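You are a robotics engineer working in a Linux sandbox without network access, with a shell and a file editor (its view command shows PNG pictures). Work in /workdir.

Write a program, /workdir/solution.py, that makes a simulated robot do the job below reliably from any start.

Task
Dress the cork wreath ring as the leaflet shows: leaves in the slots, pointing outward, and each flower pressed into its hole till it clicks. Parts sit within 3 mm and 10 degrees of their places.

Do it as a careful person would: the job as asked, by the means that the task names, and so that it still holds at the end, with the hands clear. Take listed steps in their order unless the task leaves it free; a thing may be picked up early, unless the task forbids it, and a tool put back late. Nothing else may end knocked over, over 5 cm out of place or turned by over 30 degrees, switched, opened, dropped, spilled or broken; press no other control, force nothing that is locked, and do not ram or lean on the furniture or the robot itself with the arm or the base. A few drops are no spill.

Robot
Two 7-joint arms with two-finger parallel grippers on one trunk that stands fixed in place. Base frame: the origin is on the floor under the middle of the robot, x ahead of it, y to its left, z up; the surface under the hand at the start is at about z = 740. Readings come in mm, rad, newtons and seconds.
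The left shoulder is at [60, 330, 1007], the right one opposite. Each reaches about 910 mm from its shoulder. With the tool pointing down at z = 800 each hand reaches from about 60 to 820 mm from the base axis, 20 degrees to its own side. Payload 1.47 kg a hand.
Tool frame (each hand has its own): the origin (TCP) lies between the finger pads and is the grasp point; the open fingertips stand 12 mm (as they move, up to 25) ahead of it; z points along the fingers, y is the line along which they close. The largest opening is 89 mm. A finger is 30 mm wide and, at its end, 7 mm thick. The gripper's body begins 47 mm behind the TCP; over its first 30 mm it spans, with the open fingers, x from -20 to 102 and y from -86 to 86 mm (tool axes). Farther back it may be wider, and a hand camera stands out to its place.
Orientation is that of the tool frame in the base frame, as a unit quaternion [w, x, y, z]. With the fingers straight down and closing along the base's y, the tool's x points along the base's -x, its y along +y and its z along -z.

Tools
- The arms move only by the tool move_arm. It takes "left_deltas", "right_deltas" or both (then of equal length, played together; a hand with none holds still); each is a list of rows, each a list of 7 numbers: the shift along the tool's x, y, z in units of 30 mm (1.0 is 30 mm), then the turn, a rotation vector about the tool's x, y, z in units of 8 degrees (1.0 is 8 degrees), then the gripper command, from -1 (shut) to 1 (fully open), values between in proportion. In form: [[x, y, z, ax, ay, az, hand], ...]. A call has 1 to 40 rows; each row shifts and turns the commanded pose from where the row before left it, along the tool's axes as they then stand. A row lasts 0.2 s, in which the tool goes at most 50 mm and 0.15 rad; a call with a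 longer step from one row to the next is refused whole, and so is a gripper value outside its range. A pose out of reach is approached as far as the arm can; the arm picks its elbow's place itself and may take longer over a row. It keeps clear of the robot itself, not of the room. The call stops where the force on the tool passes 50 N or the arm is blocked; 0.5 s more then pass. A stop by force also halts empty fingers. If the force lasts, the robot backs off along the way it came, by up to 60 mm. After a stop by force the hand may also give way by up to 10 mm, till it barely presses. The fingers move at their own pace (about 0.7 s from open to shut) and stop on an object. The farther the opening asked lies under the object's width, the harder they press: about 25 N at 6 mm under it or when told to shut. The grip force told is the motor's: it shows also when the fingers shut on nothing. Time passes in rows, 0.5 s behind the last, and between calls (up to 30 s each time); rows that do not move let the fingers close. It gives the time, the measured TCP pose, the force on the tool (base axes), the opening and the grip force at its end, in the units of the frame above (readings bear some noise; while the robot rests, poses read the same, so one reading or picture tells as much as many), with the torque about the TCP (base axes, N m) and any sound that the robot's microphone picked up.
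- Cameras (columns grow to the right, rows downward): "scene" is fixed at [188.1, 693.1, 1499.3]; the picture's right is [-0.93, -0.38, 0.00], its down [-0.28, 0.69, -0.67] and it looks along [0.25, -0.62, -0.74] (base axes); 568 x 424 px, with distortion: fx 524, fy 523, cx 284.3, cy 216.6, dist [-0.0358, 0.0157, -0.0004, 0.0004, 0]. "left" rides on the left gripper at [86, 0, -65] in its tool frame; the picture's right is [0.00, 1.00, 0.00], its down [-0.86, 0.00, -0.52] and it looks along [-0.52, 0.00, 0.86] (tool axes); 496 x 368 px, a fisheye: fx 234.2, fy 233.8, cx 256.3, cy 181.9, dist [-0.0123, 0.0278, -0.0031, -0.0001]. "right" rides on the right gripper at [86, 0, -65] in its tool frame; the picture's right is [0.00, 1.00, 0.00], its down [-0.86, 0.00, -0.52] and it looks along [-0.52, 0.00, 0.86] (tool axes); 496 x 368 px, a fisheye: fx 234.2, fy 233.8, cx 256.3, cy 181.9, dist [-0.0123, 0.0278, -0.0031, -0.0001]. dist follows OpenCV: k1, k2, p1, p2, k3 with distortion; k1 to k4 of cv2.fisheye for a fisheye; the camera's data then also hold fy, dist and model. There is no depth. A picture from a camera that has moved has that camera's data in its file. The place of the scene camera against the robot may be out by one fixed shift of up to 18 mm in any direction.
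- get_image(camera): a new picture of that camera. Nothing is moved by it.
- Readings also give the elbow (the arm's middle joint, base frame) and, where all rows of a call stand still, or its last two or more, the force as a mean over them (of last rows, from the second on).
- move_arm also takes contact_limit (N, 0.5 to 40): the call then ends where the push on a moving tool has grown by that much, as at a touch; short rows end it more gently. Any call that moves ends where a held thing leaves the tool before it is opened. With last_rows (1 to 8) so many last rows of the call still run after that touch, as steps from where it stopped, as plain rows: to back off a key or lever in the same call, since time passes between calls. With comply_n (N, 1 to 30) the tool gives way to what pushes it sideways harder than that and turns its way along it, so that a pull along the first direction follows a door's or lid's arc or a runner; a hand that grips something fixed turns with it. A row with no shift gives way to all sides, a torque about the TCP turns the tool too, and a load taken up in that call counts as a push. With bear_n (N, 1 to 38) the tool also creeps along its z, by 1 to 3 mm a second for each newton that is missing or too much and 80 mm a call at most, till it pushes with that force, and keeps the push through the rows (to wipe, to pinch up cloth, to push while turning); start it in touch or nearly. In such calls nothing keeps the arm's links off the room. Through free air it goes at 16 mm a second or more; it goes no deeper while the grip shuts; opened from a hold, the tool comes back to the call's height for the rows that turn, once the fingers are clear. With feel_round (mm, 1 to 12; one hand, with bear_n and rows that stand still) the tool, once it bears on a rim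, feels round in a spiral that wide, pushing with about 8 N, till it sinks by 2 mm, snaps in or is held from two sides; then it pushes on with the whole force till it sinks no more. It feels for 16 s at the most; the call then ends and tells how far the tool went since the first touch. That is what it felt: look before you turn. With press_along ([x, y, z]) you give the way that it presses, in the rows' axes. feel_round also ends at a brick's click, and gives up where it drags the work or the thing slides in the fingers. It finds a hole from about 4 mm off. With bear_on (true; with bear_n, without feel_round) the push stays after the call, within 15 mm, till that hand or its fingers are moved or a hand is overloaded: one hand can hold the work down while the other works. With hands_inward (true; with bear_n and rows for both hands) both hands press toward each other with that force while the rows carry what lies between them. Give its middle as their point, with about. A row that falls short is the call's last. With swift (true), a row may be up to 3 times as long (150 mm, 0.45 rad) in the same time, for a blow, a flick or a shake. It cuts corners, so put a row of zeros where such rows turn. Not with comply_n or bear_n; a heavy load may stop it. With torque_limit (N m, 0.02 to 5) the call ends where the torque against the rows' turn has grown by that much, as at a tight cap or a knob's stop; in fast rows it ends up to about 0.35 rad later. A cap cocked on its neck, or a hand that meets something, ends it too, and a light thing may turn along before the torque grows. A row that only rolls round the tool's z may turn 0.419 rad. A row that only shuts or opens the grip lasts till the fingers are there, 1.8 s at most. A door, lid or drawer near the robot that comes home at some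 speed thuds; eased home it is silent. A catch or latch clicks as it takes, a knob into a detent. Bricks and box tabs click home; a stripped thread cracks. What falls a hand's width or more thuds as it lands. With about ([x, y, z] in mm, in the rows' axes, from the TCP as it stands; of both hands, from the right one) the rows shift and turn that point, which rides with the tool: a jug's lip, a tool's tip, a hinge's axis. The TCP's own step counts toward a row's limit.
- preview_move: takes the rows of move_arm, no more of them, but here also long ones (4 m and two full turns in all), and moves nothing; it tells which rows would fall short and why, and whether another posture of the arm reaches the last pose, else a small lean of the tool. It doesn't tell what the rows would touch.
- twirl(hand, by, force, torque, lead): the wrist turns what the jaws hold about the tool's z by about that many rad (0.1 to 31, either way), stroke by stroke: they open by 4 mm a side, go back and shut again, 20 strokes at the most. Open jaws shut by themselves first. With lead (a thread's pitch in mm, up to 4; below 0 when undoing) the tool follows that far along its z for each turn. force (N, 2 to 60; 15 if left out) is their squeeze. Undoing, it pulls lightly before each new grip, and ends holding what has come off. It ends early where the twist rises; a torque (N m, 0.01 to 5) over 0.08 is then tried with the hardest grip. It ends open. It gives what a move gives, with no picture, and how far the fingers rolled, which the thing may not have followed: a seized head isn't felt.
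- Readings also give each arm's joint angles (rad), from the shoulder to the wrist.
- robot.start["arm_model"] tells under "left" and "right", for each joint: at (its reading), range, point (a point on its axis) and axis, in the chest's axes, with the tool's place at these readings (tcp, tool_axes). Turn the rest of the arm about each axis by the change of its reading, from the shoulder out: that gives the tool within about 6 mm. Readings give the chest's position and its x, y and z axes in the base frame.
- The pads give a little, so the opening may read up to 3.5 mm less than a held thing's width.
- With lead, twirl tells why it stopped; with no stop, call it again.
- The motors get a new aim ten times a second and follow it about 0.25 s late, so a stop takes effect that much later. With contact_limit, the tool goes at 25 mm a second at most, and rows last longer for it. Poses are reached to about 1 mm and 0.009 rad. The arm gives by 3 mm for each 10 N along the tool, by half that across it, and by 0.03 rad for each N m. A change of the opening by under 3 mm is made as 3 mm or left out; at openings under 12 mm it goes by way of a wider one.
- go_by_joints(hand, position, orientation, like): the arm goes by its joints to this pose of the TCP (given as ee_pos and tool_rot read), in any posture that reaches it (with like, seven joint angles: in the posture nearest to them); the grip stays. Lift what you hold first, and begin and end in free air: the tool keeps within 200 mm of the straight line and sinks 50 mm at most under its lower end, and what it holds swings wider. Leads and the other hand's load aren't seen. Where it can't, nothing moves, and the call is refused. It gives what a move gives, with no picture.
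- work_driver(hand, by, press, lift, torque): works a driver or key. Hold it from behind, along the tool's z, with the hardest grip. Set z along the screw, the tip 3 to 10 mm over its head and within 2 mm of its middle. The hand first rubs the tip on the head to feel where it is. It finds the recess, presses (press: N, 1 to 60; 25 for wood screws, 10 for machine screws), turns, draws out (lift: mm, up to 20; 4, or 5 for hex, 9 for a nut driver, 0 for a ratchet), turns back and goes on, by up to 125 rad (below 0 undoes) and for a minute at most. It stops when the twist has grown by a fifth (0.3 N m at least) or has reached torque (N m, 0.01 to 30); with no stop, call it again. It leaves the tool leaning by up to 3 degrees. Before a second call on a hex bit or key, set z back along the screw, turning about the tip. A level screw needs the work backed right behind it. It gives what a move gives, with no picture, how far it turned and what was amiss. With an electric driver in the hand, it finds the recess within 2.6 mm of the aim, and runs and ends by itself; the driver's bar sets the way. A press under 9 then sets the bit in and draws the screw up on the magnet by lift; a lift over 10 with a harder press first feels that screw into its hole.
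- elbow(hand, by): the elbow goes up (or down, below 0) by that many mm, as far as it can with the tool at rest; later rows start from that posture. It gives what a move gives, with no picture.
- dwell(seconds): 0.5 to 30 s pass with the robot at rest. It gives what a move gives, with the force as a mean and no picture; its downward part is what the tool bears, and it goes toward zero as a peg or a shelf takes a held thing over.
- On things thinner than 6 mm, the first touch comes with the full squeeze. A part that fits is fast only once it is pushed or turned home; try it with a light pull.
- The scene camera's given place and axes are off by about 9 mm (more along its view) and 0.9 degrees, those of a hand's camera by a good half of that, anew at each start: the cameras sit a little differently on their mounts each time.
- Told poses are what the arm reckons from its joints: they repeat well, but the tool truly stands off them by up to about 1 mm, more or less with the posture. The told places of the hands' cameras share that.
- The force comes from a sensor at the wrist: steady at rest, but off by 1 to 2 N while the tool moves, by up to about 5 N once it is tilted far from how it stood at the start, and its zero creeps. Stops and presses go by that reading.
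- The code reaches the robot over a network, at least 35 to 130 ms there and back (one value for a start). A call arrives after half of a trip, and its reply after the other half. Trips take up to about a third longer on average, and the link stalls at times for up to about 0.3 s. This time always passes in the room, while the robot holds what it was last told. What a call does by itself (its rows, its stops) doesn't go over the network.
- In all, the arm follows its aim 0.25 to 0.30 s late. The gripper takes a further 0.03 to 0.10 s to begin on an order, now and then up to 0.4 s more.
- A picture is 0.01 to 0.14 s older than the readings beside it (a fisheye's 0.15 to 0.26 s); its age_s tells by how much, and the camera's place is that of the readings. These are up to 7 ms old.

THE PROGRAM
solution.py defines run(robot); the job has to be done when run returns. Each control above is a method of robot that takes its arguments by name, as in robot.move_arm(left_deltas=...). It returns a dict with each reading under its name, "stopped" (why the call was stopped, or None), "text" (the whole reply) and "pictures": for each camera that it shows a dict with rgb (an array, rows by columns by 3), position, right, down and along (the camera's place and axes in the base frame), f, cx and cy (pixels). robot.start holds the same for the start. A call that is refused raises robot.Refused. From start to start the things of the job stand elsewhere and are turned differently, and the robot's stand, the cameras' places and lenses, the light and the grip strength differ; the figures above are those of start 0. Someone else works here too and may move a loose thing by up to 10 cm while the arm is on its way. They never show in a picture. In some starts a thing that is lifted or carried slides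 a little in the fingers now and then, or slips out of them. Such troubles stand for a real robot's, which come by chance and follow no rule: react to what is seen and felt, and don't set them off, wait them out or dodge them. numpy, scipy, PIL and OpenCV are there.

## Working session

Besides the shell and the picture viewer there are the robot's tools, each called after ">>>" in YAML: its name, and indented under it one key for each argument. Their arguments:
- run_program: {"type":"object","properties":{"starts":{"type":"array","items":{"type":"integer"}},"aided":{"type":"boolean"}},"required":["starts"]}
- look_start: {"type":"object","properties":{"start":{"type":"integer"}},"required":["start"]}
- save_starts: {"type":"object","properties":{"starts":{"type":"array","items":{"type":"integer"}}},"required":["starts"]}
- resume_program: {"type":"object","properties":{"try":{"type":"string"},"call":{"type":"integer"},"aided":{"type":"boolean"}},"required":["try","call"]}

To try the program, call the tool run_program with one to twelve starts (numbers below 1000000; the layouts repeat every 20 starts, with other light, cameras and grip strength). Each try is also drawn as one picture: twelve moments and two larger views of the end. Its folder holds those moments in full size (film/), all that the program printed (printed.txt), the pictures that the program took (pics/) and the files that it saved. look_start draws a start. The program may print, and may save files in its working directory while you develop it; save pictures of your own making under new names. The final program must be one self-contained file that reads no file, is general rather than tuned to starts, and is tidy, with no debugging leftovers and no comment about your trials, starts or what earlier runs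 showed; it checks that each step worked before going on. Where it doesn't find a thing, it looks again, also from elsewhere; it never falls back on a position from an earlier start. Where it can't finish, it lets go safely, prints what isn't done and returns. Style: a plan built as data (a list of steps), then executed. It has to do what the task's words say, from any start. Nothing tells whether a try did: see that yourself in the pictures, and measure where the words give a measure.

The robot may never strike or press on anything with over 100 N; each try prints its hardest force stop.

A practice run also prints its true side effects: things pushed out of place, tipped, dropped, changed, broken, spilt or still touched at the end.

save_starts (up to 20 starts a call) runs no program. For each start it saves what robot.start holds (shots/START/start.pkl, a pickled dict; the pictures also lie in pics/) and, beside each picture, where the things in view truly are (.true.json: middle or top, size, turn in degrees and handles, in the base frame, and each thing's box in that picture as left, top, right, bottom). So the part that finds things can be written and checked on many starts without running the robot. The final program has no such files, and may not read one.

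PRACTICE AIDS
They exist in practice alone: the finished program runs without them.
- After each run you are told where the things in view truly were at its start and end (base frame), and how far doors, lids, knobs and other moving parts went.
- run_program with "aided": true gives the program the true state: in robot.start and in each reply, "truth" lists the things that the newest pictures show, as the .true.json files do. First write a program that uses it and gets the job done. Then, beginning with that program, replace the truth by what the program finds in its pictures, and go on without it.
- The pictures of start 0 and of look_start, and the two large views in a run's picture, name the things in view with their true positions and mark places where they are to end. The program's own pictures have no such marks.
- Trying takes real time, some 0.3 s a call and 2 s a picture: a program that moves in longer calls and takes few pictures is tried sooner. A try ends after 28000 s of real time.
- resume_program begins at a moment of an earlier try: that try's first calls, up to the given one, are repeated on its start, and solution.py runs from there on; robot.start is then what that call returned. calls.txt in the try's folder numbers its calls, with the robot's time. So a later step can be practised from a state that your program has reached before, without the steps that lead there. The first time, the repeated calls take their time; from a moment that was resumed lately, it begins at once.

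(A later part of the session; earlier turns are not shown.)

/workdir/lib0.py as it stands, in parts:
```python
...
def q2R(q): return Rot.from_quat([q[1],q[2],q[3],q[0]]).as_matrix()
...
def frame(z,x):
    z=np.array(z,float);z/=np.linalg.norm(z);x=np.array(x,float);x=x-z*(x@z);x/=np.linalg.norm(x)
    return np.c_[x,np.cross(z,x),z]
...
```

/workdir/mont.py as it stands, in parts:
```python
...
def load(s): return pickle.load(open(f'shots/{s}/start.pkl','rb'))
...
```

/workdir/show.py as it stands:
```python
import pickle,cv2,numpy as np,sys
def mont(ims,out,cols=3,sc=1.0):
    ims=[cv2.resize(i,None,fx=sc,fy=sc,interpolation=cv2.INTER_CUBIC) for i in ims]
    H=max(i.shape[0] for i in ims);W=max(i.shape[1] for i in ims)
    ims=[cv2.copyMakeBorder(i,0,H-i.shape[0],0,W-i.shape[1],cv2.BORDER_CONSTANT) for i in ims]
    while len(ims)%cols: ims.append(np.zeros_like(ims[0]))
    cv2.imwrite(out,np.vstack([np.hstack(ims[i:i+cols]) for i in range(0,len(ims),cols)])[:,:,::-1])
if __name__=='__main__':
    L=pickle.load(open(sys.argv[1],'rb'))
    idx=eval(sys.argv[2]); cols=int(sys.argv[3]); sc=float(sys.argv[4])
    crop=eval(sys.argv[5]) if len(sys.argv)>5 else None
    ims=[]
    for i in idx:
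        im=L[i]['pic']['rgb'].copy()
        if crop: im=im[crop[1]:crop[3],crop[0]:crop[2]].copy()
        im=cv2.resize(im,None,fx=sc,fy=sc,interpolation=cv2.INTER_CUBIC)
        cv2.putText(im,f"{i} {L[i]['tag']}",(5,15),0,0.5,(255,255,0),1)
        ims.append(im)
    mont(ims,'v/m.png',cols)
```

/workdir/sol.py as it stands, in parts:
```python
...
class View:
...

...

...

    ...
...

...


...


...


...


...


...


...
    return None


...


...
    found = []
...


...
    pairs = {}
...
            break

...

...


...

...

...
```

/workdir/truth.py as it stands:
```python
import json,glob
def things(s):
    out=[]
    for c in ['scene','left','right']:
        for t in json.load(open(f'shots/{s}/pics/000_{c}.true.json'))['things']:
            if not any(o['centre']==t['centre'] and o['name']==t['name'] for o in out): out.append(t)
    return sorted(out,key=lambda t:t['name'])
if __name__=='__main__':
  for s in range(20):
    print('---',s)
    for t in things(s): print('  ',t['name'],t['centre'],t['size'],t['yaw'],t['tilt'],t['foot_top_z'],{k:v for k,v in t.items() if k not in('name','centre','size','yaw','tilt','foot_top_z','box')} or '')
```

```bash
cd /workdir
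cat > src/a_base.py <<'E'
"""Dress the cork wreath: leaves into its slots, then roses, poppies and dahlias into its holes.

Lengths are in mm and angles in degrees; a pose is a 4 x 4 matrix in the base frame.
"""
from collections import namedtuple
from itertools import product

import cv2
import numpy as np
from numpy.linalg import inv, norm
from scipy.optimize import least_squares
from scipy.spatial.transform import Rotation

# ---------------------------------------------------------------- the things

TABLE, BOARD_TOP, RING_TOP = 740.0, 758.0, 764.0
BOARD_SIZE = (225.0, 225.0)
RING_INNER, RING_OUTER, HOLE_RADIUS, SLOT_RADIUS = 67.0, 128.0, 96.3, 114.3

# Places on the ring: radius, and angle anticlockwise from the bow.
PLACES = {f'slot {k + 1}': (SLOT_RADIUS, 54 + 36 * k) for k in range(8)}
PLACES.update({f'hole {k}': (HOLE_RADIUS, 36 * k) for k in range(1, 10)})

# The leaflet: its steps in order, and where each kind of part goes.
LEAFLET = (('leaf', [f'slot {k}' for k in range(1, 9)]),
           ('rose', ['hole 1', 'hole 5', 'hole 9']),
           ('poppy', ['hole 2', 'hole 4', 'hole 7']),
           ('dahlia', ['hole 3', 'hole 6', 'hole 8']))


class Trouble(Exception):
    """A step did not work out."""


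# ---------------------------------------------------------------- geometry

def shift(x=0.0, y=0.0, z=0.0):
    pose = np.eye(4)
    pose[:3, 3] = x, y, z
    return pose


def turn(x=0.0, y=0.0, z=0.0):
    """The pose that turns by a rotation vector."""
    pose = np.eye(4)
    pose[:3, :3] = cv2.Rodrigues(np.radians([x, y, z]))[0]
    return pose


def nudge(six):
    return shift(*six[:3]) @ turn(*six[3:6])


def rotation_vector(pose):
    return np.degrees(Rotation.from_matrix(pose[:3, :3]).as_rotvec())


def place(pose, points):
    return np.asarray(points, float) @ pose[:3, :3].T + pose[:3, 3]


def heading(vector):
    return np.degrees(np.arctan2(vector[1], vector[0]))


def tilt(pose):
    return np.degrees(np.arccos(np.clip(pose[2, 2], -1, 1)))


def wrap(angle):
    return (angle + 180) % 360 - 180


def compass(angles):
    angles = np.radians(angles)
    return np.stack([np.cos(angles), np.sin(angles)], -1)


def tool_pose(point, yaw, pitch=0.0, roll=0.0):
    """Fingers down, the camera facing yaw; a positive pitch raises the camera."""
    return shift(*point) @ turn(z=yaw) @ turn(y=180 + pitch) @ turn(x=roll)


def tool_angles(pose):
    yaw, pitch = heading(-pose[:, 0]), np.degrees(np.arcsin(pose[2, 0]))
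    return np.array([yaw, pitch, rotation_vector(inv(tool_pose((0, 0, 0), yaw, pitch)) @ pose)[0]])


def box(xs, ys, zs, step=1000.0):
    """A lattice of points that fills a box."""
    axes = [np.linspace(a, b, 2 + int(abs(b - a) / step)) for a, b in (xs, ys, zs)]
    return np.array(list(product(*axes)))


def lathe(*profile):
    """Points on a body of revolution, from (radius, height) pairs."""
    circle = compass(np.arange(0, 360, 20))
    return np.vstack([np.c_[r * circle, np.full(len(circle), z)] for r, z in profile])


def blade(*sections):
    """Points on a stretch of blade, from (x, half width, midrib height, edge height)."""
    return np.array([p for x, w, rib, edge in sections for p in ((x, 0, rib), (x, w, edge), (x, -w, edge))])


# A part's origin lies where it meets the ring, z up; a leaf points along its x.
# pieces: convex pieces of its outline; peg: the tip that goes into the ring;
# hold: the point that the fingers take; width: the opening then; size: its radius round middle.
Shape = namedtuple('Shape', 'pieces middle size peg hold width')
STALK = [lathe((5.5, 0), (9, 6)), lathe((1, -14), (2, -12.5), (2, 0))]
SHAPES = {
    'leaf': Shape([lathe((6, 0), (7, 2), (7, 11), (4, 15.5)),
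                   blade((6, 1.5, 5, 5), (13, 8.5, 7, 9), (21, 13, 9, 12), (29, 14.4, 10, 13)),
                   blade((29, 14.4, 10, 13), (38, 13, 10, 12.5), (48, 8, 9, 10.5), (57.5, 0.5, 7, 7)),
                   box((0, 13.5), (-3, 3), (0, 4))],
                  (25, 0, 8), 34, (0, 0, -13), (0, 0, 8), 14),
    'rose': Shape([lathe((10, 6), (16, 9), (19.5, 12), (22, 17), (23, 23), (22, 30), (14, 35))] + STALK,
                  (0, 0, 21), 24, (0, 0, -14), (0, 0, 23), 44),
    'poppy': Shape([lathe((10, 6), (16, 9), (19.5, 12), (22, 17), (23, 23), (22, 30), (20, 33))] + STALK,
                   (0, 0, 21), 24, (0, 0, -14), (0, 0, 23), 44),
    'dahlia': Shape([lathe((10, 6), (17, 8), (21.5, 11), (22, 19), (19, 26), (13, 32), (6, 35))] + STALK,
                    (0, 0, 21), 24, (0, 0, -14), (0, 0, 23), 44),
}


def fingertip(opening):
    """How far the fingertips stand ahead of the TCP."""
    return np.interp(opening, (0, 13, 30, 46, 55, 70, 89), (24.6, 25.5, 25.1, 23.6, 22.3, 19, 12.7))


def finger_pieces(opening, step=1000.0):
    tip, half = fingertip(opening), opening / 2
    one = [box((-15.5, 15.5), (half, half + 7), (tip - 10, tip), step),
           box((-15.5, 15.5), (half, half + 13.5), (tip - 41, tip - 10), step),
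           np.vstack([box((-15, 15), (half - 2, half + 21), (tip - 52, tip - 38), 2 * step),
                      box((-15, 15), (half + 10, half + 52), (-60, tip - 67), 2 * step)])]
    return one + [piece * (1, -1, 1) for piece in one]


HAND_BODY = np.vstack([box((-27, 27), (-55, 55), (-90, -47), 14), box((-58, -30), (-17, 17), (-122, -80), 14),
                       box((60, 112), (-15, 15), (-100, -50), 14), box((-50, 50), (-55, 55), (-300, -130), 40)])
E
cat > src/b_view.py <<'E'


# ---------------------------------------------------------------- pictures

PLAIN, HIDDEN = 0, 9
LABELS = {'leaf': 1, 'rose': 2, 'poppy': 3, 'dahlia': 4, 'bow': 5}
CELL = 2.5
GRID = np.stack(np.meshgrid(np.arange(150, 950, CELL), np.arange(-800, 800, CELL), indexing='ij'), -1)


def disc(radius):
    size = 2 * max(1, int(round(radius))) + 1
    return cv2.getStructuringElement(cv2.MORPH_ELLIPSE, (size, size))


def grow(mask, radius):
    return cv2.dilate(mask.astype(np.uint8), disc(radius)) > 0


def shrink(mask, radius):
    return ~grow(~mask, radius)


def blur(image, sigma):
    return cv2.GaussianBlur(image.astype(np.float32), (0, 0), sigma)


def wood_colour(rgb):
    pixels = rgb[:320:4, ::4].reshape(-1, 3).astype(np.float32)
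    r, g, b = pixels.T
    woody = (r > 0.95 * g) & (g > 1.1 * b) & (b > 0.25 * r) & (g > 20)
    return np.median(pixels[woody] if woody.any() else pixels, 0) + 1e-3


class View:
    """A hand camera's picture. Colours are scaled so that wood is a grey of about 1."""

    def __init__(self, picture, tool, opening, lens):
        axes = np.array([picture['right'], picture['down'], picture['along']], float).T
        u, _, vt = np.linalg.svd(axes)
        self.told = shift(*picture['position'])
        self.told[:3, :3] = u @ vt
        self.told_focal = np.array([picture['f'], picture['fy']])
        self.centre = np.array([picture['cx'], picture['cy']])
        self.bend = np.r_[picture['dist'][3::-1], 1]
        self.rgb, self.tool, self.opening = picture['rgb'], tool, opening
        self.wood = wood_colour(self.rgb)
        self.adjust(lens)
        self.labels = self.classify()

    def adjust(self, lens):
        """Apply a calibration: shift, turn and relative change of focal length."""
        self.pose = self.told @ nudge(lens)
        self.eye, self.focal = self.pose[:3, 3], self.told_focal * (1 + lens[6])

    def pixels(self, points):
        local = (np.asarray(points, float) - self.eye) @ self.pose[:3, :3]
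        across = np.hypot(local[..., 0], local[..., 1]) + 1e-9
        angle = np.arctan2(across, local[..., 2])
        scale = angle * np.polyval(self.bend, angle ** 2) / across
        return local[..., :2] * scale[..., None] * self.focal + self.centre

    def rays(self, pixels):
        flat = (np.asarray(pixels, float) - self.centre) / self.focal
        angle = radius = norm(flat, axis=-1) + 1e-9
        for _ in range(6):
            angle = radius / np.polyval(self.bend, angle ** 2)
        local = np.concatenate([flat * (np.sin(angle) / radius)[..., None], np.cos(angle)[..., None]], -1)
        return local @ self.pose[:3, :3].T

    def on_level(self, pixels, z):
        rays = self.rays(pixels)
        return self.eye + rays * ((z - self.eye[2]) / rays[..., 2:])

    def colours(self):
        return self.rgb.astype(np.float32) / self.wood

    def classify(self):
        r, g, b = cv2.split(blur(self.colours(), 0.6))
        labels = np.full(r.shape, PLAIN, np.uint8)
        bluish = (b >= 1.5 * r) & (g < 0.55 * b - 0.04)
        labels[(b < 0.5 * g - 0.06) & (g > 0.5 * r)] = LABELS['poppy']
        labels[(g > 1.35 * r + 0.03) & (g > 1.35 * b + 0.03)] = LABELS['leaf']
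        labels[(b < 1.5 * r) & (b > g) & (g < 0.45 * r - 0.03)] = LABELS['rose']
        labels[bluish & (g < 0.8 * r)] = LABELS['dahlia']
        labels[bluish & (g > 1.2 * r)] = LABELS['bow']
        hidden = self.draw(self.tool, finger_pieces(self.opening))
        hidden[328:] = True
        labels[grow(hidden, 1)] = HIDDEN
        return labels

    def draw(self, pose, pieces):
        """The pixels that convex pieces cover."""
        mask = np.zeros(self.rgb.shape[:2], np.uint8)
        for piece in pieces:
            corners = np.round(8 * self.pixels(place(pose, piece))).astype(np.int32)
            cv2.fillConvexPoly(mask, cv2.convexHull(corners), 1, shift=3)
        return mask > 0

    def from_above(self, image, z, grid=GRID):
        """The image laid onto a level, and which of the grid's cells the camera sees."""
        at = self.pixels(np.dstack([grid, np.full(grid.shape[:2], z)])).astype(np.float32)
        seen = cv2.remap((self.labels != HIDDEN).astype(np.float32), at, None, cv2.INTER_LINEAR) > 0.99
        return cv2.remap(image.astype(np.float32), at, None, cv2.INTER_LINEAR), seen


def share(views, select, z):
    """For each cell of a level, the share of the views in which it shows what select picks."""
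    hits, looks = np.zeros((2,) + GRID.shape[:2], np.float32)
    for view in views:
        image, seen = view.from_above(select(view), z)
        hits += image * seen
        looks += seen
    return hits / np.maximum(looks, 1)


def cell(points):
    index = np.round((np.asarray(points)[..., :2] - GRID[0, 0]) / CELL).astype(int)
    return np.clip(index[..., 0], 0, GRID.shape[0] - 1), np.clip(index[..., 1], 0, GRID.shape[1] - 1)


def peaks(score, least, spacing, most=12):
    """The places where a score map is highest, best first."""
    score, found = score.copy(), []
    while len(found) < most and score.max() > least:
        found.append(GRID[np.unravel_index(score.argmax(), score.shape)])
        score[norm(GRID - found[-1], axis=-1) < spacing] = 0
    return found


# ---------------------------------------------------------------- ring and boards

def edge_field(views, z):
    """Unit vectors that point from dark to bright wherever a level shows an edge."""
    total, looks = np.zeros(GRID.shape, np.float32), np.zeros(GRID.shape[:2], np.float32)
    for view in views:
        light, seen = view.from_above(np.log(view.colours()[..., 0] + 0.1), z)
        slope = np.dstack(np.gradient(blur(light, 0.8)))
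        seen = shrink(seen, 2)
        total += slope / (norm(slope, axis=-1, keepdims=True) + 0.02) * seen[..., None]
        looks += seen
    return total / np.maximum(looks, 1)[..., None]


def match_outline(field, points, inward):
    """For each cell, how well a bright thing with this outline fits there (1 at best)."""
    half = int(np.abs(points).max() / CELL) + 2
    kernel = np.zeros((2 * half + 1, 2 * half + 1, 2), np.float32)
    np.add.at(kernel, tuple(np.round(points / CELL).astype(int).T + half), inward / len(points))
    return sum(cv2.filter2D(field[..., k], -1, kernel[..., k], borderType=cv2.BORDER_CONSTANT) for k in (0, 1))


def find_boards(views):
    """The poses of the boards that the parts come on."""
    field, (half_x, half_y), steps = edge_field(views, BOARD_TOP), np.array(BOARD_SIZE) / 2, np.linspace(-1, 1, 60)
    sides = [((s * half_x, t * half_y, 0), (-s, 0, 0)) for s in (-1, 1) for t in steps]
    sides += [((t * half_x, s * half_y, 0), (0, -s, 0)) for s in (-1, 1) for t in steps]
    points, inward = np.array(sides).transpose(1, 0, 2)
    yaws = np.arange(-45, 45, 1.5)
    best, best_yaw = np.zeros((2,) + GRID.shape[:2])
    for yaw in yaws:
        score = match_outline(field, place(turn(z=yaw), points)[:, :2], place(turn(z=yaw), inward)[:, :2])
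        best_yaw[score > best] = yaw
        best = np.maximum(best, score)
    return [shift(*at, BOARD_TOP) @ turn(z=best_yaw[cell(at)]) for at in peaks(best, 0.3, 240, 2)]


def find_ring(views):
    """The ring's rough pose, x toward the bow, or None."""
    out = compass(np.arange(0, 360, 2))
    score = match_outline(edge_field(views, RING_TOP), np.vstack([RING_INNER * out, RING_OUTER * out]),
                          np.vstack([out, -out]))
    blue = share(views, lambda view: view.labels == LABELS['bow'], RING_TOP + 5)
    for centre in peaks(score, 0.3, 100, 2):
        offsets = GRID - centre
        weights = blue * (abs(norm(offsets, axis=-1) - HOLE_RADIUS) < 28)
        along = np.array([weights[norm(offsets - HOLE_RADIUS * way, axis=-1) < 35].sum() for way in out[::5]])
        if along.max() * CELL ** 2 > 60:
            weights = weights * (norm(offsets - HOLE_RADIUS * out[::5][along.argmax()], axis=-1) < 45)
            return shift(*centre, RING_TOP) @ turn(z=heading(np.tensordot(weights, offsets, 2)))
    return None


def seat(ring, name):
    """The pose of a part that sits in its place."""
    radius, angle = PLACES[name]
    return ring @ turn(z=angle) @ shift(radius)


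MARKS = np.array([seat(np.eye(4), name)[:3, 3] for name in PLACES])


def dark_marks(view, ring):
    """The middles of the open holes and slots on and near the ring."""
    span = np.arange(-150, 150, 0.5)
    grid = ring[:2, 3] + np.stack(np.meshgrid(span, span, indexing='ij'), -1)
    light, seen = view.from_above(view.colours()[..., 0], RING_TOP, grid)
    plain = view.from_above(shrink(view.labels != PLAIN, 1), RING_TOP, grid)[0] < 0.5
    light = blur(light, 1.0)
    cork = blur(cv2.morphologyEx(blur(light, 1.5), cv2.MORPH_CLOSE, disc(11)), 2)
    dark = 1 - light / (cork + 1e-3)
    count, blobs, stats, _ = cv2.connectedComponentsWithStats(((dark > 0.42) & (cork > 0.25)).astype(np.uint8))
    found = []
    for k, (left, top, wide, high, area) in enumerate(stats[1:], 1):
        if 16 < area < 330 and max(wide, high) < 32 and min(left, top) > 4:
            patch = np.s_[top - 4:top + high + 4, left - 4:left + wide + 4]
            blob = grow(blobs[patch] == k, 2)
            weights = np.clip(dark[patch] - 0.3, 0, 0.35) * blob
            if dark[patch][blob].max() > 0.55 and (seen[patch] & plain[patch])[grow(blob, 2)].all():
                found.append([*np.tensordot(weights, grid[patch], 2) / weights.sum(), RING_TOP])
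    return np.reshape(found, (-1, 3))


def match_marks(marks, ring, gate):
    """Refine the ring's pose on its marks. Gives the pose and {index of place: its mark}."""
    pairs = {}
    for reach in (gate, gate / 2, gate / 3) if len(marks) else ():
        gaps = norm(place(ring, MARKS)[:, None] - marks, axis=-1)
        pairs = {k: marks[row.argmin()] for k, row in enumerate(gaps) if row.min() < reach}
        if not pairs:
            break

        def misfit(move):
            errors = place(ring @ shift(*move[:2]) @ turn(z=move[2]), MARKS[list(pairs)]) - list(pairs.values())
            return np.r_[errors[:, :2].ravel(), 0.02 * move[:2], 0.1 * move[2]]

        move = least_squares(misfit, np.zeros(3), loss='soft_l1', f_scale=0.5).x
        ring = ring @ shift(*move[:2]) @ turn(z=move[2])
    return ring, pairs


def calibrate(sightings, ring):
    """Fit a camera's mount and the ring's pose to (view, indices of places, pixels) triples."""
    spread = np.array([5, 5, 8, 0.7, 0.7, 0.7, 0.01])

    def misfit(x):
        marks, errors = place(ring @ shift(*x[7:9]) @ turn(z=x[9]), MARKS), [0.3 * x[:7] / spread]
        for view, indices, pixels in sightings:
            view.adjust(x[:7])
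            errors.append((view.pixels(marks[indices]) - pixels).ravel())
        return np.concatenate(errors)

    x = least_squares(misfit, np.zeros(10), loss='soft_l1', f_scale=0.5, x_scale=np.r_[spread, 5, 5, 2]).x
    return x[:7], ring @ shift(*x[7:9]) @ turn(z=x[9]), np.median(abs(misfit(x)[7:]))
E
cat > build.py <<'E'
import glob,sys,re
src=''.join(open(f).read() for f in sorted(glob.glob('/workdir/src/[a-y]_*.py')))
open('/workdir/sol.py','w').write(src)
E
python3 build.py; cat > off.py <<'E'
import pickle,json,time
from sol import *
from lib0 import q2R
from show import mont
from truth import things
np.set_printoptions(precision=2,suppress=True,linewidth=170)
def mk(l,lens=np.zeros(7)):
    h=l['cam']; T=shift(*l['state'][h+'_ee_pos']); T[:3,:3]=q2R(l['state'][h+'_tool_rot'])
    return View(l['pic'],T,l['state'][h+'_opening'],lens)
COL=np.array([[0,0,0],[0,255,0],[255,0,0],[255,255,0],[200,0,255],[0,120,255],[0,0,0],[0,0,0],[0,0,0],[120,120,255]],np.uint8)
def over(v): return np.where(v.labels[...,None]>0,COL[v.labels]//2+v.rgb//2,v.rgb)
E
cat > t4.py <<'E'
from off import *
lens={}
for s,f in [(0,'runs/004_start0/log.pkl')]+[(s,f'runs/008_start{s}/log.pkl') for s in (1,3,13,17,7,15)]:
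    L=pickle.load(open(f,'rb')); tr=[t for t in things(s) if 'ring' in t['name']][0]
    for h in('left','right'):
        S=[]
        for l in L:
            if l['cam']==h and (l['tag'].startswith('cal') or s==0):
                t=time.time(); v=mk(l); r=find_ring([v])
                if r is None: print('none',s,h,l['tag']); continue
                m=dark_marks(v,r); r2,p=match_marks(m,r,14)
                S.append((v,list(p),v.pixels(list(p.values())))); d=inv(r)@r2
                #print('   ',len(m),len(p),d[:2,3],rotation_vector(d)[2].round(1),round(time.time()-t,2))
        x,r,e=calibrate(S,r2); lens[s,h]=x
        print(s,h,[len(i[1]) for i in S],x[:6],(x[6]*100).round(2),r[:2,3]-tr['centre'][:2],wrap(heading(r[:,0])+90-tr['yaw']).round(1),e.round(3))
pickle.dump(lens,open('lens.pkl','wb'))
E
python3 t4.py
```

```text
0 left [9, 16, 9, 10, 12, 10, 8, 3] [-2.72 -1.7  -7.57  0.17 -0.41  0.08] 0.15 [-0.52  0.59] -0.6 0.134
0 right [11, 11, 12, 12, 10, 13, 14, 17] [ 1.79  3.15 10.18  0.02  0.28 -0.48] 0.15 [1.07 0.63] -0.1 0.162
1 left [17, 16, 15] [ 3.18 -1.5   2.42 -0.38  0.22  0.07] 0.66 [-0.07  1.2 ] -0.2 0.1
1 right [17, 17, 15] [ 1.65 -1.28  4.4   0.08  0.3   0.13] 0.45 [-0.64  0.04] -0.2 0.146
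3 left [8, 6, 5] [-1.19  1.74 13.17  0.13  0.34  0.04] -0.53 [0.25 1.25] 0.9 0.101
3 right [13, 8, 7] [-0.56  2.37 -5.12 -0.16 -0.28  0.07] -0.16 [-0.12  0.76] 0.3 0.127
13 left [17, 16, 16] [ 4.62 -1.58 -0.24  0.02  0.25 -0.16] 0.84 [-0.13 -0.74] 0.6 0.103
13 right [17, 17, 16] [ 0.52  1.3  -2.27  0.13 -0.   -0.57] 0.36 [ 0.31 -0.71] 0.6 0.129
17 left [16, 16, 17] [ 5.29  0.45  1.12 -0.73  0.64 -0.38] 0.79 [ 0.42 -0.71] 0.4 0.128
17 right [11, 10] [-6.16  0.62  7.49  0.11 -0.32  0.02] 0.3 [ 0.36 -1.21] 0.6 0.086
7 left [17, 17, 17] [-1.65  1.35  2.   -0.39  0.37 -0.04] 0.89 [ 1.65 -0.86] 0.2 0.134
7 right [17, 17] [ 5.72  0.73  4.36 -0.39  0.14 -0.12] 0.53 [ 0.81 -0.13] -0.1 0.137
15 left [17, 16] [-5.01 -3.65 -0.59 -0.36  0.57  0.55] 0.44 [-1.56  0.02] -0.1 0.101
15 right [5, 3, 5] [-2.76  3.37 14.38  0.55 -0.04  1.22] 0.44 [0.62 1.05] -0.6 0.109
```

```bash
cd /workdir && cat > t5.py <<'E'
from off import *
ims=[]
for s,h in [(3,'left'),(15,'right'),(17,'right')]:
    L=pickle.load(open(f'runs/008_start{s}/log.pkl','rb'))
    for l in [l for l in L if l['cam']==h and l['tag'].startswith('cal')][:2]:
        v=mk(l); r=find_ring([v]); m=dark_marks(v,r); r2,p=match_marks(m,r,14)
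        im=np.ascontiguousarray(over(v))
        for q in v.pixels(m): cv2.circle(im,tuple(q.round().astype(int)),6,(0,255,255))
        for q in v.pixels(place(r2,MARKS)): cv2.circle(im,tuple(q.round().astype(int)),1,(255,0,0))
        ims.append(im)
mont(ims,'v/m.png',3)
E
python3 t5.py
```

```text
(no output)
```

View /workdir/v/m.png

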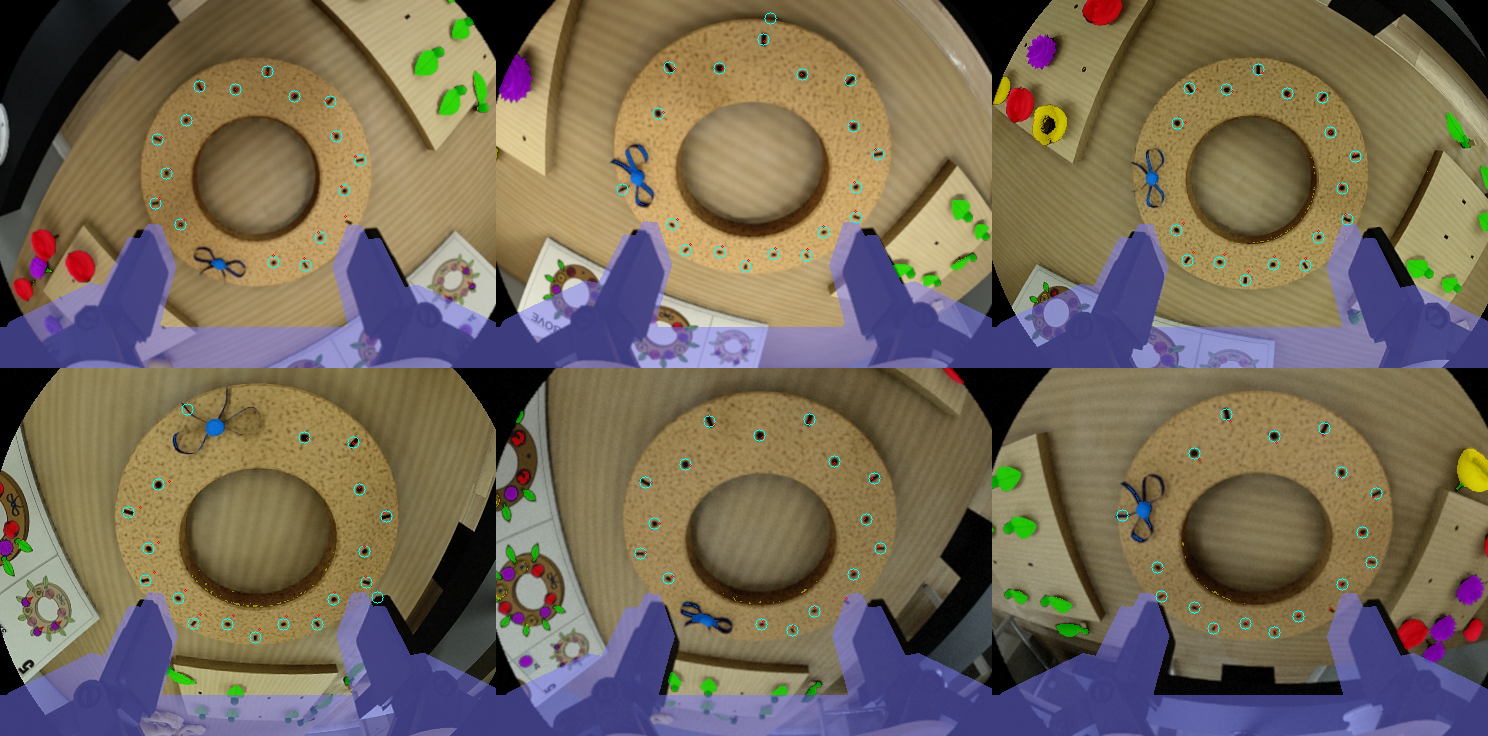

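```bash
cd /workdir && cat > t6.py <<'E'
from off import *
import sol
lens=pickle.load(open('lens.pkl','rb'))
D=[]
for s,f in [(0,'runs/004_start0/log.pkl')]+[(s,f'runs/008_start{s}/log.pkl') for s in (1,3,13,17,7,15)]:
    L=pickle.load(open(f,'rb'))
    for h in('left','right'):
        S=[]
        for l in L:
            if l['cam']==h and (l['tag'].startswith('cal') or s==0):
                v=mk(l,lens[s,h]); r=find_ring([v]); m=dark_marks(v,r); r2,p=match_marks(m,r,14)
                S.append((v,list(p),v.pixels(list(p.values()))))
        D.append((s,h,S,r2))
M0=MARKS.copy()
for rh,rs in [(96,114),(96.3,114.3),(96.5,114.5),(96.5,115),(97,115),(96.75,114.75)]:
    sol.MARKS=M0/norm(M0,axis=1)[:,None]*np.r_[[rs]*8,[rh]*9][:,None]
    out=[];E=[]
    for s,h,S,r in D:
        x,r,e=calibrate(S,r); out.append((x[6]*100,e))
        for v,i,px in S:
            v.adjust(x); P=place(inv(r),v.on_level(px,764)); E+=[(k,norm(p[:2])-norm(sol.MARKS[k]),np.radians(wrap(heading(p)-heading(sol.MARKS[k])))*100) for k,p in zip(i,P)]
    E=np.array(E); out=np.array(out)
    print(rh,rs,'f',out[:,0].mean().round(2),out[:,0].std().round(2),'e',out[:,1].mean().round(4),'slot dr',np.median(E[E[:,0]<8,1]).round(2),'hole dr',np.median(E[E[:,0]>=8,1]).round(2))
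print(np.array([[np.median(E[E[:,0]==k,j]) for k in range(17)] for j in (1,2)]))
print([sum(len(i[1]) for i in d[2])/len(d[2]) for d in D])
E
python3 t6.py
```

```text
96 114 f 0.54 0.26 e 0.1247 slot dr 0.03 hole dr -0.01
96.3 114.3 f 0.47 0.27 e 0.1255 slot dr 0.06 hole dr -0.05
96.5 114.5 f 0.42 0.29 e 0.1282 slot dr 0.08 hole dr -0.07
96.5 115 f 0.17 0.26 e 0.1423 slot dr -0.14 hole dr 0.14
97 115 f 0.3 0.33 e 0.1334 slot dr 0.11 hole dr -0.12
96.75 114.75 f 0.36 0.31 e 0.1277 slot dr 0.09 hole dr -0.1
[[ 0.07  0.17  0.11  0.03  0.02  0.15  0.1   0.12 -0.07 -0.07 -0.03 -0.09 -0.12 -0.03 -0.19 -0.13 -0.07]
 [-0.   -0.11  0.   -0.01 -0.01  0.02  0.01 -0.04 -0.01  0.17 -0.   -0.04 -0.02  0.11 -0.06  0.01 -0.06]]
[9.625, 17.0, 16.0, 17.0, 17.0, 9.666666666666666, 17.0, 16.666666666666668, 16.666666666666668, 16.5, 17.0, 17.0, 17.0, 17.0]
```

```bash
cd /workdir && sed -i 's/96.3, 114.3/96.3, 114.4/' src/a_base.py && cat > src/c_parts.py <<'E'


# ---------------------------------------------------------------- leaves and flowers

WAYS = compass(np.arange(0, 360, 6))
Part = namedtuple('Part', 'kind pose quality')


def crossings(field, valid):
    """Sub-pixel (column, row) points where a field changes its sign."""
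    found = []
    for step in ((0, 1), (1, 0)):
        here, there = np.s_[:field.shape[0] - step[0], :field.shape[1] - step[1]], np.s_[step[0]:, step[1]:]
        change = (field[here] * field[there] < 0) & valid[here] & valid[there]
        fraction = field[here][change] / (field[here] - field[there])[change]
        found.append(np.argwhere(change) + fraction[:, None] * step)
    return np.vstack(found)[:, ::-1]


def local_colour(colours, mask):
    return blur(colours * mask[..., None], 1.5) / (blur(mask, 1.5)[..., None] + 1e-6)


class Outline:
    """What one picture shows of a part, drawn on the plane through it that faces the camera."""

    def __init__(self, view, kind, middle, shaded=False):
        self.eye, self.depth = view.eye, norm(middle - view.eye)
        ahead = (middle - view.eye) / self.depth
        right = np.cross(view.pose[:3, 1], ahead)
        right /= norm(right)
        self.axes = np.c_[right, np.cross(ahead, right), ahead]
        scale, reach = view.focal[0] / self.depth, SHAPES[kind].size + 16
        spot, half = view.pixels(middle).round().astype(int), int(1.2 * reach * scale)
        corner = np.clip(spot - half, 0, np.array(view.labels.shape[::-1]) - 8)
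        far = np.maximum(spot + half, corner + 8)
        window = np.s_[corner[1]:far[1], corner[0]:far[0]]
        colours, labels = view.colours()[window], view.labels[window]

        dim = blur(colours, 0.6).max(-1)
        green = labels == LABELS['leaf']
        own = labels == LABELS[kind]
        if kind == 'poppy':
            own = grow(shrink(own, 1), 1)
            own |= shrink(grow(own, 15 * scale), 15 * scale) & (blur(colours, 0.6)[..., 2] < 0.4)
        if shaded:
            own |= grow(own, 16 * scale) & (dim < 0.22) & (labels != HIDDEN)
        own = shrink(grow(own | green, 1), 1) & (labels != HIDDEN)
        other = grow(grow(shrink((labels != PLAIN) & ~own, 1), 1), 1) & ~own
        wood = ~own & ~other

        core, ground = shrink(own, 1), shrink(wood, 1)
        inner, outer = local_colour(colours, core + 0.02 * own), local_colour(colours, ground)
        blend = ((colours - outer) * (inner - outer)).sum(-1) / (((inner - outer) ** 2).sum(-1) + 1e-6)
        blend = np.where(core, 1, np.where(shrink(wood, 2), 0, blend))
        edge = self.flatten(view.eye + view.rays(crossings(blend - 0.5, grow(ground, 3) & ~grow(other, 1)) + corner))
        edge = edge[norm(edge, axis=1) < reach]
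        self.edge = edge[::1 + len(edge) // 130]

        every = max(1, int(round(scale)))
        rows, columns = np.mgrid[:own.shape[0]:every, :own.shape[1]:every]
        spots = self.flatten(view.eye + view.rays(np.dstack([columns, rows]) + corner))
        near = norm(spots, axis=-1) < reach
        self.own, self.wood = spots[own[rows, columns] & near], spots[wood[rows, columns] & near]
        self.green = green[rows, columns][own[rows, columns] & near]

    def flatten(self, points):
        local = (points - self.eye) @ self.axes
        return self.depth * local[..., :2] / local[..., 2:]

    def distance(self, pose, pieces, spots):
        """How far each spot lies outside the outline of the posed pieces (below 0: inside)."""
        along = spots @ WAYS.T
        return np.min([(along - (self.flatten(place(pose, piece)) @ WAYS.T).max(0)).max(1) for piece in pieces], 0)

    def overlap(self, pose, pieces):
        """Counts: the part's spots that are covered, those missed nearby, and wood that is covered."""
        outside = self.distance(pose, pieces, self.own)
        return np.array([(outside < 0.5).sum(), ((outside > 0.5) & (outside < 8)).sum(),
                         (self.distance(pose, pieces, self.wood) < -0.5).sum()])


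def fit_pose(kind, pose, outlines, spread=(50, 50, 50, 200, 200, 200), softness=(2.0, 0.6)):
    """Move a part's pose onto its outlines; spread is how far it may well be off, in its own axes."""
    shape = SHAPES[kind]
    to_middle, free = shift(*shape.middle), 6 if kind == 'leaf' else 5

    def moved(x):
        return pose @ to_middle @ nudge(np.r_[x, 0]) @ inv(to_middle)

    def misfit(x):
        at = moved(x)
        errors = np.concatenate([o.distance(at, shape.pieces, o.edge) for o in outlines])
        return np.r_[np.sign(errors) * soft * np.sqrt(np.log1p((errors / soft) ** 2)), x / spread[:free]]

    x = np.zeros(free)
    for soft in softness:
        x = least_squares(misfit, x, method='lm', x_scale=[1, 1, 1, 3, 3, 3][:free], ftol=1e-3, max_nfev=90).x
    return moved(x)


def quality(kind, pose, outlines):
    """How well a pose explains the outlines, from 0 to 1."""
    covered, missed, wrong = sum(o.overlap(pose, SHAPES[kind].pieces) for o in outlines)
    return covered / (covered + missed + wrong + 1.0)


def triangulate(outlines):
    """The point behind the middles of the blobs."""
    matrix, vector = np.zeros((3, 3)), np.zeros(3)
    for o in outlines:
        centre = np.zeros(2)
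        for reach in (30, 27, 27):
            near = o.own[norm(o.own - centre, axis=1) < reach]
            centre = near.mean(0) if len(near) else centre
        ray = o.axes @ np.r_[centre, o.depth]
        across = np.eye(3) - np.outer(ray, ray) / (ray @ ray)
        matrix += across + 1e-3 * np.eye(3)
        vector += across @ o.eye + 1e-3 * (o.eye + o.depth * o.axes[:, 2])
    return np.linalg.solve(matrix, vector)


def resting_turns(kind):
    """The ways in which a part can lie."""
    if kind == 'leaf':
        lies = (turn(y=9), turn(y=8) @ turn(x=180), turn(x=70), turn(x=-70))
        return [turn(z=yaw) @ lie for yaw in range(0, 360, 20) for lie in lies]
    return [np.eye(4), turn(x=180)] + [turn(z=yaw) @ turn(y=lean) for yaw in range(0, 360, 30) for lean in (54, 90)]


def locate(kind, views, middle):
    """The part of this kind that the views show near a point, or None."""
    shape = SHAPES[kind]
    for _ in range(2):
        outlines = [o for o in (Outline(view, kind, middle) for view in views) if len(o.edge) > 12]
        if len(outlines) < 2:
            return None
        middle = triangulate(outlines)
    guesses = [shift(*middle) @ lie @ inv(shift(*shape.middle)) for lie in resting_turns(kind)]
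    guesses.sort(key=lambda pose: -quality(kind, pose, outlines))
    fits = [fit_pose(kind, pose, outlines) for pose in guesses[:7]]
    return max((Part(kind, pose, quality(kind, pose, outlines)) for pose in fits), key=lambda part: part.quality)
E
python3 build.py; cat > t7.py <<'E'
from off import *
import sol
def calib(L,h):
    V=[mk(l) for l in L if l['cam']==h and l['tag'].startswith('cal')]; x=np.zeros(7)
    for it in range(2):
        S=[]
        for v in V:
            v.adjust(x); r=find_ring([v]); r2,p=match_marks(dark_marks(v,r),r,20); S.append((v,list(p),v.pixels(list(p.values()))))
        x,r,e=calibrate(S,r2)
    return x
if __name__=='__main__':
  lens={}; D=[]
  for s in (1,3,13,17,7,15):
    L=pickle.load(open(f'runs/008_start{s}/log.pkl','rb'))
    for h in('left','right'): lens[s,h]=calib(L,h)
    C=[l for l in L if l['tag'].startswith('close')]
    for a,b in zip(C[::2],C[1::2]): D.append((s,json.loads(a['tag'][6:]),[a,b],lens[s,a['cam']]))
  pickle.dump(D,open('close.pkl','wb')); pickle.dump(lens,open('lens.pkl','wb'))
E
python3 t7.py; cat > t8.py <<'E'
from off import *
def draw(v,kind,T,mid,o=None,half=45,sc=2):
    u,w=v.pixels(mid).round().astype(int)
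    im=cv2.resize(cv2.copyMakeBorder(v.rgb,half,half,half,half,0)[w:w+2*half,u:u+2*half],None,fx=sc,fy=sc,interpolation=cv2.INTER_CUBIC)
    f=lambda P:((v.pixels(P)-[u-half,w-half]+.5)*sc-.5)
    for p in SHAPES[kind].pieces: cv2.polylines(im,[cv2.convexHull((f(place(T,p))*8).astype(np.int32))],True,(255,255,255),1,cv2.LINE_AA,3)
    if o is not None:
        for q in f(o.eye+np.c_[o.edge,np.full(len(o.edge),o.depth)]@o.axes.T): cv2.circle(im,tuple(q.round().astype(int)),0,(0,255,255))
    return im
if __name__=='__main__':
  D=pickle.load(open('close.pkl','rb')); rng=np.random.default_rng(0); ims=[];R=[]
  for s,t,ls,x in D:
    kind='leaf' if 'leaf' in t['name'] else t['name'][6:]; V=[mk(l,x) for l in ls]; t0=time.time()
    p=locate(kind,V,np.r_[t['centre'][:2]+rng.uniform(-6,6,2),762 if kind=='leaf' else 772]); T=p.pose; R.append(T)
    c=place(T,(25.5,0,1) if kind=='leaf' else (0,0,11))
    print(s,kind,'t',t['tilt'],'y',t['yaw'],'| q %.2f tilt %.1f roll %.1f yaw %.1f'%(p.quality,tilt(T),np.degrees(np.arcsin(T[2,1])) if kind=='leaf' else 0,wrap(heading(T[:,0])-t['yaw']) if kind=='leaf' else heading(T[:,2])),(c-t['centre']).round(1),'z %.1f'%T[2,3],'%.1fs'%(time.time()-t0))
    mid=place(T,SHAPES[kind].middle)
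    ims+=[draw(v,kind,T,mid,Outline(v,kind,mid)) for v in V]
  pickle.dump((ims,R),open('fits.pkl','wb'))
E
python3 t8.py
```

```text
1 leaf t 18 y 159.0 | q 0.97 tilt 20.2 roll -1.1 yaw -0.1 [ 1.7  2.2 -2.9] z 751.9 2.6s
1 leaf t 18 y 7.0 | q 0.97 tilt 19.2 roll 2.2 yaw -0.0 [-0.4  1.7 -2.3] z 752.1 3.1s
1 leaf t 0 y 25.0 | q 0.98 tilt 1.6 roll -1.5 yaw 0.4 [ 1.   1.1 -2.7] z 755.0 3.2s
1 leaf t 0 y -92.0 | q 0.99 tilt 4.5 roll 3.7 yaw -0.0 [ 1.5  2.  -1.8] z 757.4 3.0s
1 rose t 88 y 97.0 | q 0.96 tilt 88.0 roll 0.0 yaw -174.7 [-0.3  0.9 -0.9] z 760.7 0.7s
1 rose t 0 y 82.0 | q 0.98 tilt 1.8 roll 0.0 yaw -166.3 [-0.4  1.5  2.6] z 756.6 0.7s
1 dahlia t 0 y -87.0 | q 0.95 tilt 4.7 roll 0.0 yaw -147.0 [-0.2  1.7  2.5] z 756.6 0.8s
1 poppy t 0 y -75.0 | q 0.96 tilt 14.3 roll 0.0 yaw 177.8 [1.6 1.3 4.5] z 758.8 0.7s
3 leaf t 18 y -128.0 | q 0.96 tilt 21.3 roll -0.3 yaw -0.6 [ 2.1  2.2 -1.6] z 753.7 2.2s
3 leaf t 0 y 154.0 | q 0.98 tilt 2.8 roll -1.5 yaw 1.0 [ 2.2  1.9 -2.1] z 752.0 3.2s
3 leaf t 0 y -90.0 | q 0.97 tilt 5.8 roll 5.4 yaw 0.9 [ 2.5  1.6 -1.8] z 757.2 3.2s
3 leaf t 0 y -90.0 | q 0.97 tilt 7.6 roll 7.4 yaw 0.7 [ 2.9  1.3 -2.4] z 756.4 3.2s
3 poppy t 53 y 29.0 | q 0.96 tilt 46.4 roll 0.0 yaw -46.5 [ 0.6  0.1 -3.3] z 745.1 0.7s
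3 dahlia t 54 y -117.0 | q 0.92 tilt 40.3 roll 0.0 yaw -137.4 [-1.1  3.2 -1.8] z 745.8 0.8s
3 rose t 0 y -87.0 | q 0.98 tilt 6.0 roll 0.0 yaw -171.0 [2.3 2.  1.6] z 755.7 0.6s
3 dahlia t 0 y -103.0 | q 0.95 tilt 3.1 roll 0.0 yaw 32.6 [-0.5  2.3  2.5] z 756.5 0.9s
13 leaf t 18 y -138.0 | q 0.97 tilt 19.8 roll 0.9 yaw -0.7 [ 0.2  1.  -1.7] z 753.0 2.2s
13 leaf t 172 y 67.0 | q 0.91 tilt 174.5 roll 2.9 yaw 1.4 [-0.1 -0.2  1.8] z 755.9 2.1s
13 leaf t 0 y -82.0 | q 0.98 tilt 4.5 roll 3.9 yaw 0.3 [ 0.8  0.3 -0.5] z 758.5 2.7s
13 leaf t 0 y -82.0 | q 0.98 tilt 4.0 roll 3.7 yaw 0.3 [ 0.7  0.4 -0.9] z 757.8 2.9s
13 poppy t 54 y -5.0 | q 0.91 tilt 51.2 roll 0.0 yaw -88.8 [0.5 0.5 1.6] z 750.8 0.8s
13 rose t 0 y -80.0 | q 0.96 tilt 5.4 roll 0.0 yaw 177.7 [1.5 0.  2.5] z 756.5 0.9s
13 dahlia t 0 y 14.0 | q 0.95 tilt 174.8 roll 0.0 yaw 58.1 [ 0.4 -0.5 12.5] z 788.5 0.7s
13 poppy t 0 y 156.0 | q 0.95 tilt 178.9 roll 0.0 yaw -14.8 [-0.3  0.5 28.3] z 804.3 0.8s
17 leaf t 18 y 2.0 | q 0.96 tilt 18.6 roll 2.1 yaw 0.3 [ 0.4 -0.2 -2. ] z 752.1 2.5s
17 leaf t 90 y 81.0 | q 0.97 tilt 91.0 roll -75.9 yaw -2.5 [ 2.3 -0.3  0.1] z 746.9 2.2s
17 leaf t 0 y -137.0 | q 0.99 tilt 4.9 roll 3.0 yaw 1.2 [ 1.8  0.1 -1.5] z 753.3 2.8s
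17 leaf t 0 y -85.0 | q 0.98 tilt 2.7 roll 1.7 yaw 0.4 [ 1.   0.4 -0.8] z 758.1 2.9s
17 rose t 54 y 170.0 | q 0.96 tilt 46.8 roll 0.0 yaw -95.6 [ 0.8 -1.4 -1.1] z 747.4 0.7s
17 poppy t 54 y -151.0 | q 0.96 tilt 51.0 roll 0.0 yaw 4.6 [ 1.2 -1.2 -1.6] z 747.4 1.0s
17 poppy t 54 y -155.0 | q 0.96 tilt 51.7 roll 0.0 yaw 1.1 [ 1.1 -0.8 -1.2] z 748.0 0.8s
17 poppy t 0 y 126.0 | q 0.95 tilt 12.9 roll 0.0 yaw 166.5 [ 2.6 -0.5  3.7] z 757.9 0.6s
7 leaf t 18 y -10.0 | q 0.97 tilt 18.4 roll 0.3 yaw 0.6 [ 1.6 -0.7 -2.9] z 751.2 3.3s
7 leaf t 18 y 154.0 | q 0.96 tilt 20.8 roll -1.2 yaw 0.2 [ 3.5 -0.6 -3.9] z 751.2 2.9s
7 leaf t 1 y 145.0 | q 0.98 tilt 4.1 roll 0.4 yaw 0.6 [ 2.5  0.1 -1.7] z 753.1 3.1s
7 leaf t 0 y -90.0 | q 0.98 tilt 4.9 roll 4.2 yaw 0.6 [ 2.2 -0.5 -1.1] z 758.0 3.1s
7 rose t 0 y 91.0 | q 0.97 tilt 4.3 roll 0.0 yaw 140.9 [ 1.9 -0.1  1.5] z 755.5 0.7s
7 dahlia t 0 y -151.0 | q 0.94 tilt 173.1 roll 0.0 yaw -23.9 [ 0.5  0.5 12.8] z 788.7 0.9s
7 poppy t 0 y -45.0 | q 0.94 tilt 41.2 roll 0.0 yaw 158.7 [ 7.6 -2.7  6.4] z 763.2 0.8s
7 poppy t 0 y -50.0 | q 0.96 tilt 10.7 roll 0.0 yaw 166.6 [3.2 0.6 2.4] z 760.6 0.8s
15 leaf t 18 y 150.0 | q 0.97 tilt 19.9 roll -2.4 yaw -1.1 [ 0.7  1.3 -2.8] z 751.9 2.9s
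15 leaf t 18 y -122.0 | q 0.93 tilt 20.8 roll 0.3 yaw 0.4 [ 0.7  1.5 -2.6] z 752.5 2.7s
15 leaf t 172 y -109.0 | q 0.93 tilt 172.0 roll -2.7 yaw 0.3 [-0.9  0.9  0.9] z 756.2 2.6s
15 leaf t 0 y 146.0 | q 0.99 tilt 2.7 roll -1.2 yaw -0.6 [-0.4  1.  -1.2] z 752.8 3.2s
15 dahlia t 54 y 125.0 | q 0.92 tilt 52.3 roll 0.0 yaw -166.3 [-1.9  2.1  0.5] z 749.7 0.9s
15 rose t 0 y 139.0 | q 0.95 tilt 9.0 roll 0.0 yaw -74.9 [-0.9  3.4  2.8] z 757.0 0.5s
15 poppy t 0 y -4.0 | q 0.89 tilt 11.1 roll 0.0 yaw -66.5 [-1.6  3.   5.7] z 759.9 0.6s
15 poppy t 0 y -50.0 | q 0.93 tilt 10.8 roll 0.0 yaw -54.2 [-1.   3.3  4.5] z 762.7 0.6s
```

```bash
cd /workdir && python3 -c "
import pickle
from show import mont
ims,R=pickle.load(open('fits.pkl','rb'))
idx=[0,4,7,10,12,13,17,20,22,23,25,29,38,44,46,47]
mont([ims[2*i+j] for i in idx for j in (0,1)],'v/m.png',8)"
```

```text
(no output)
```

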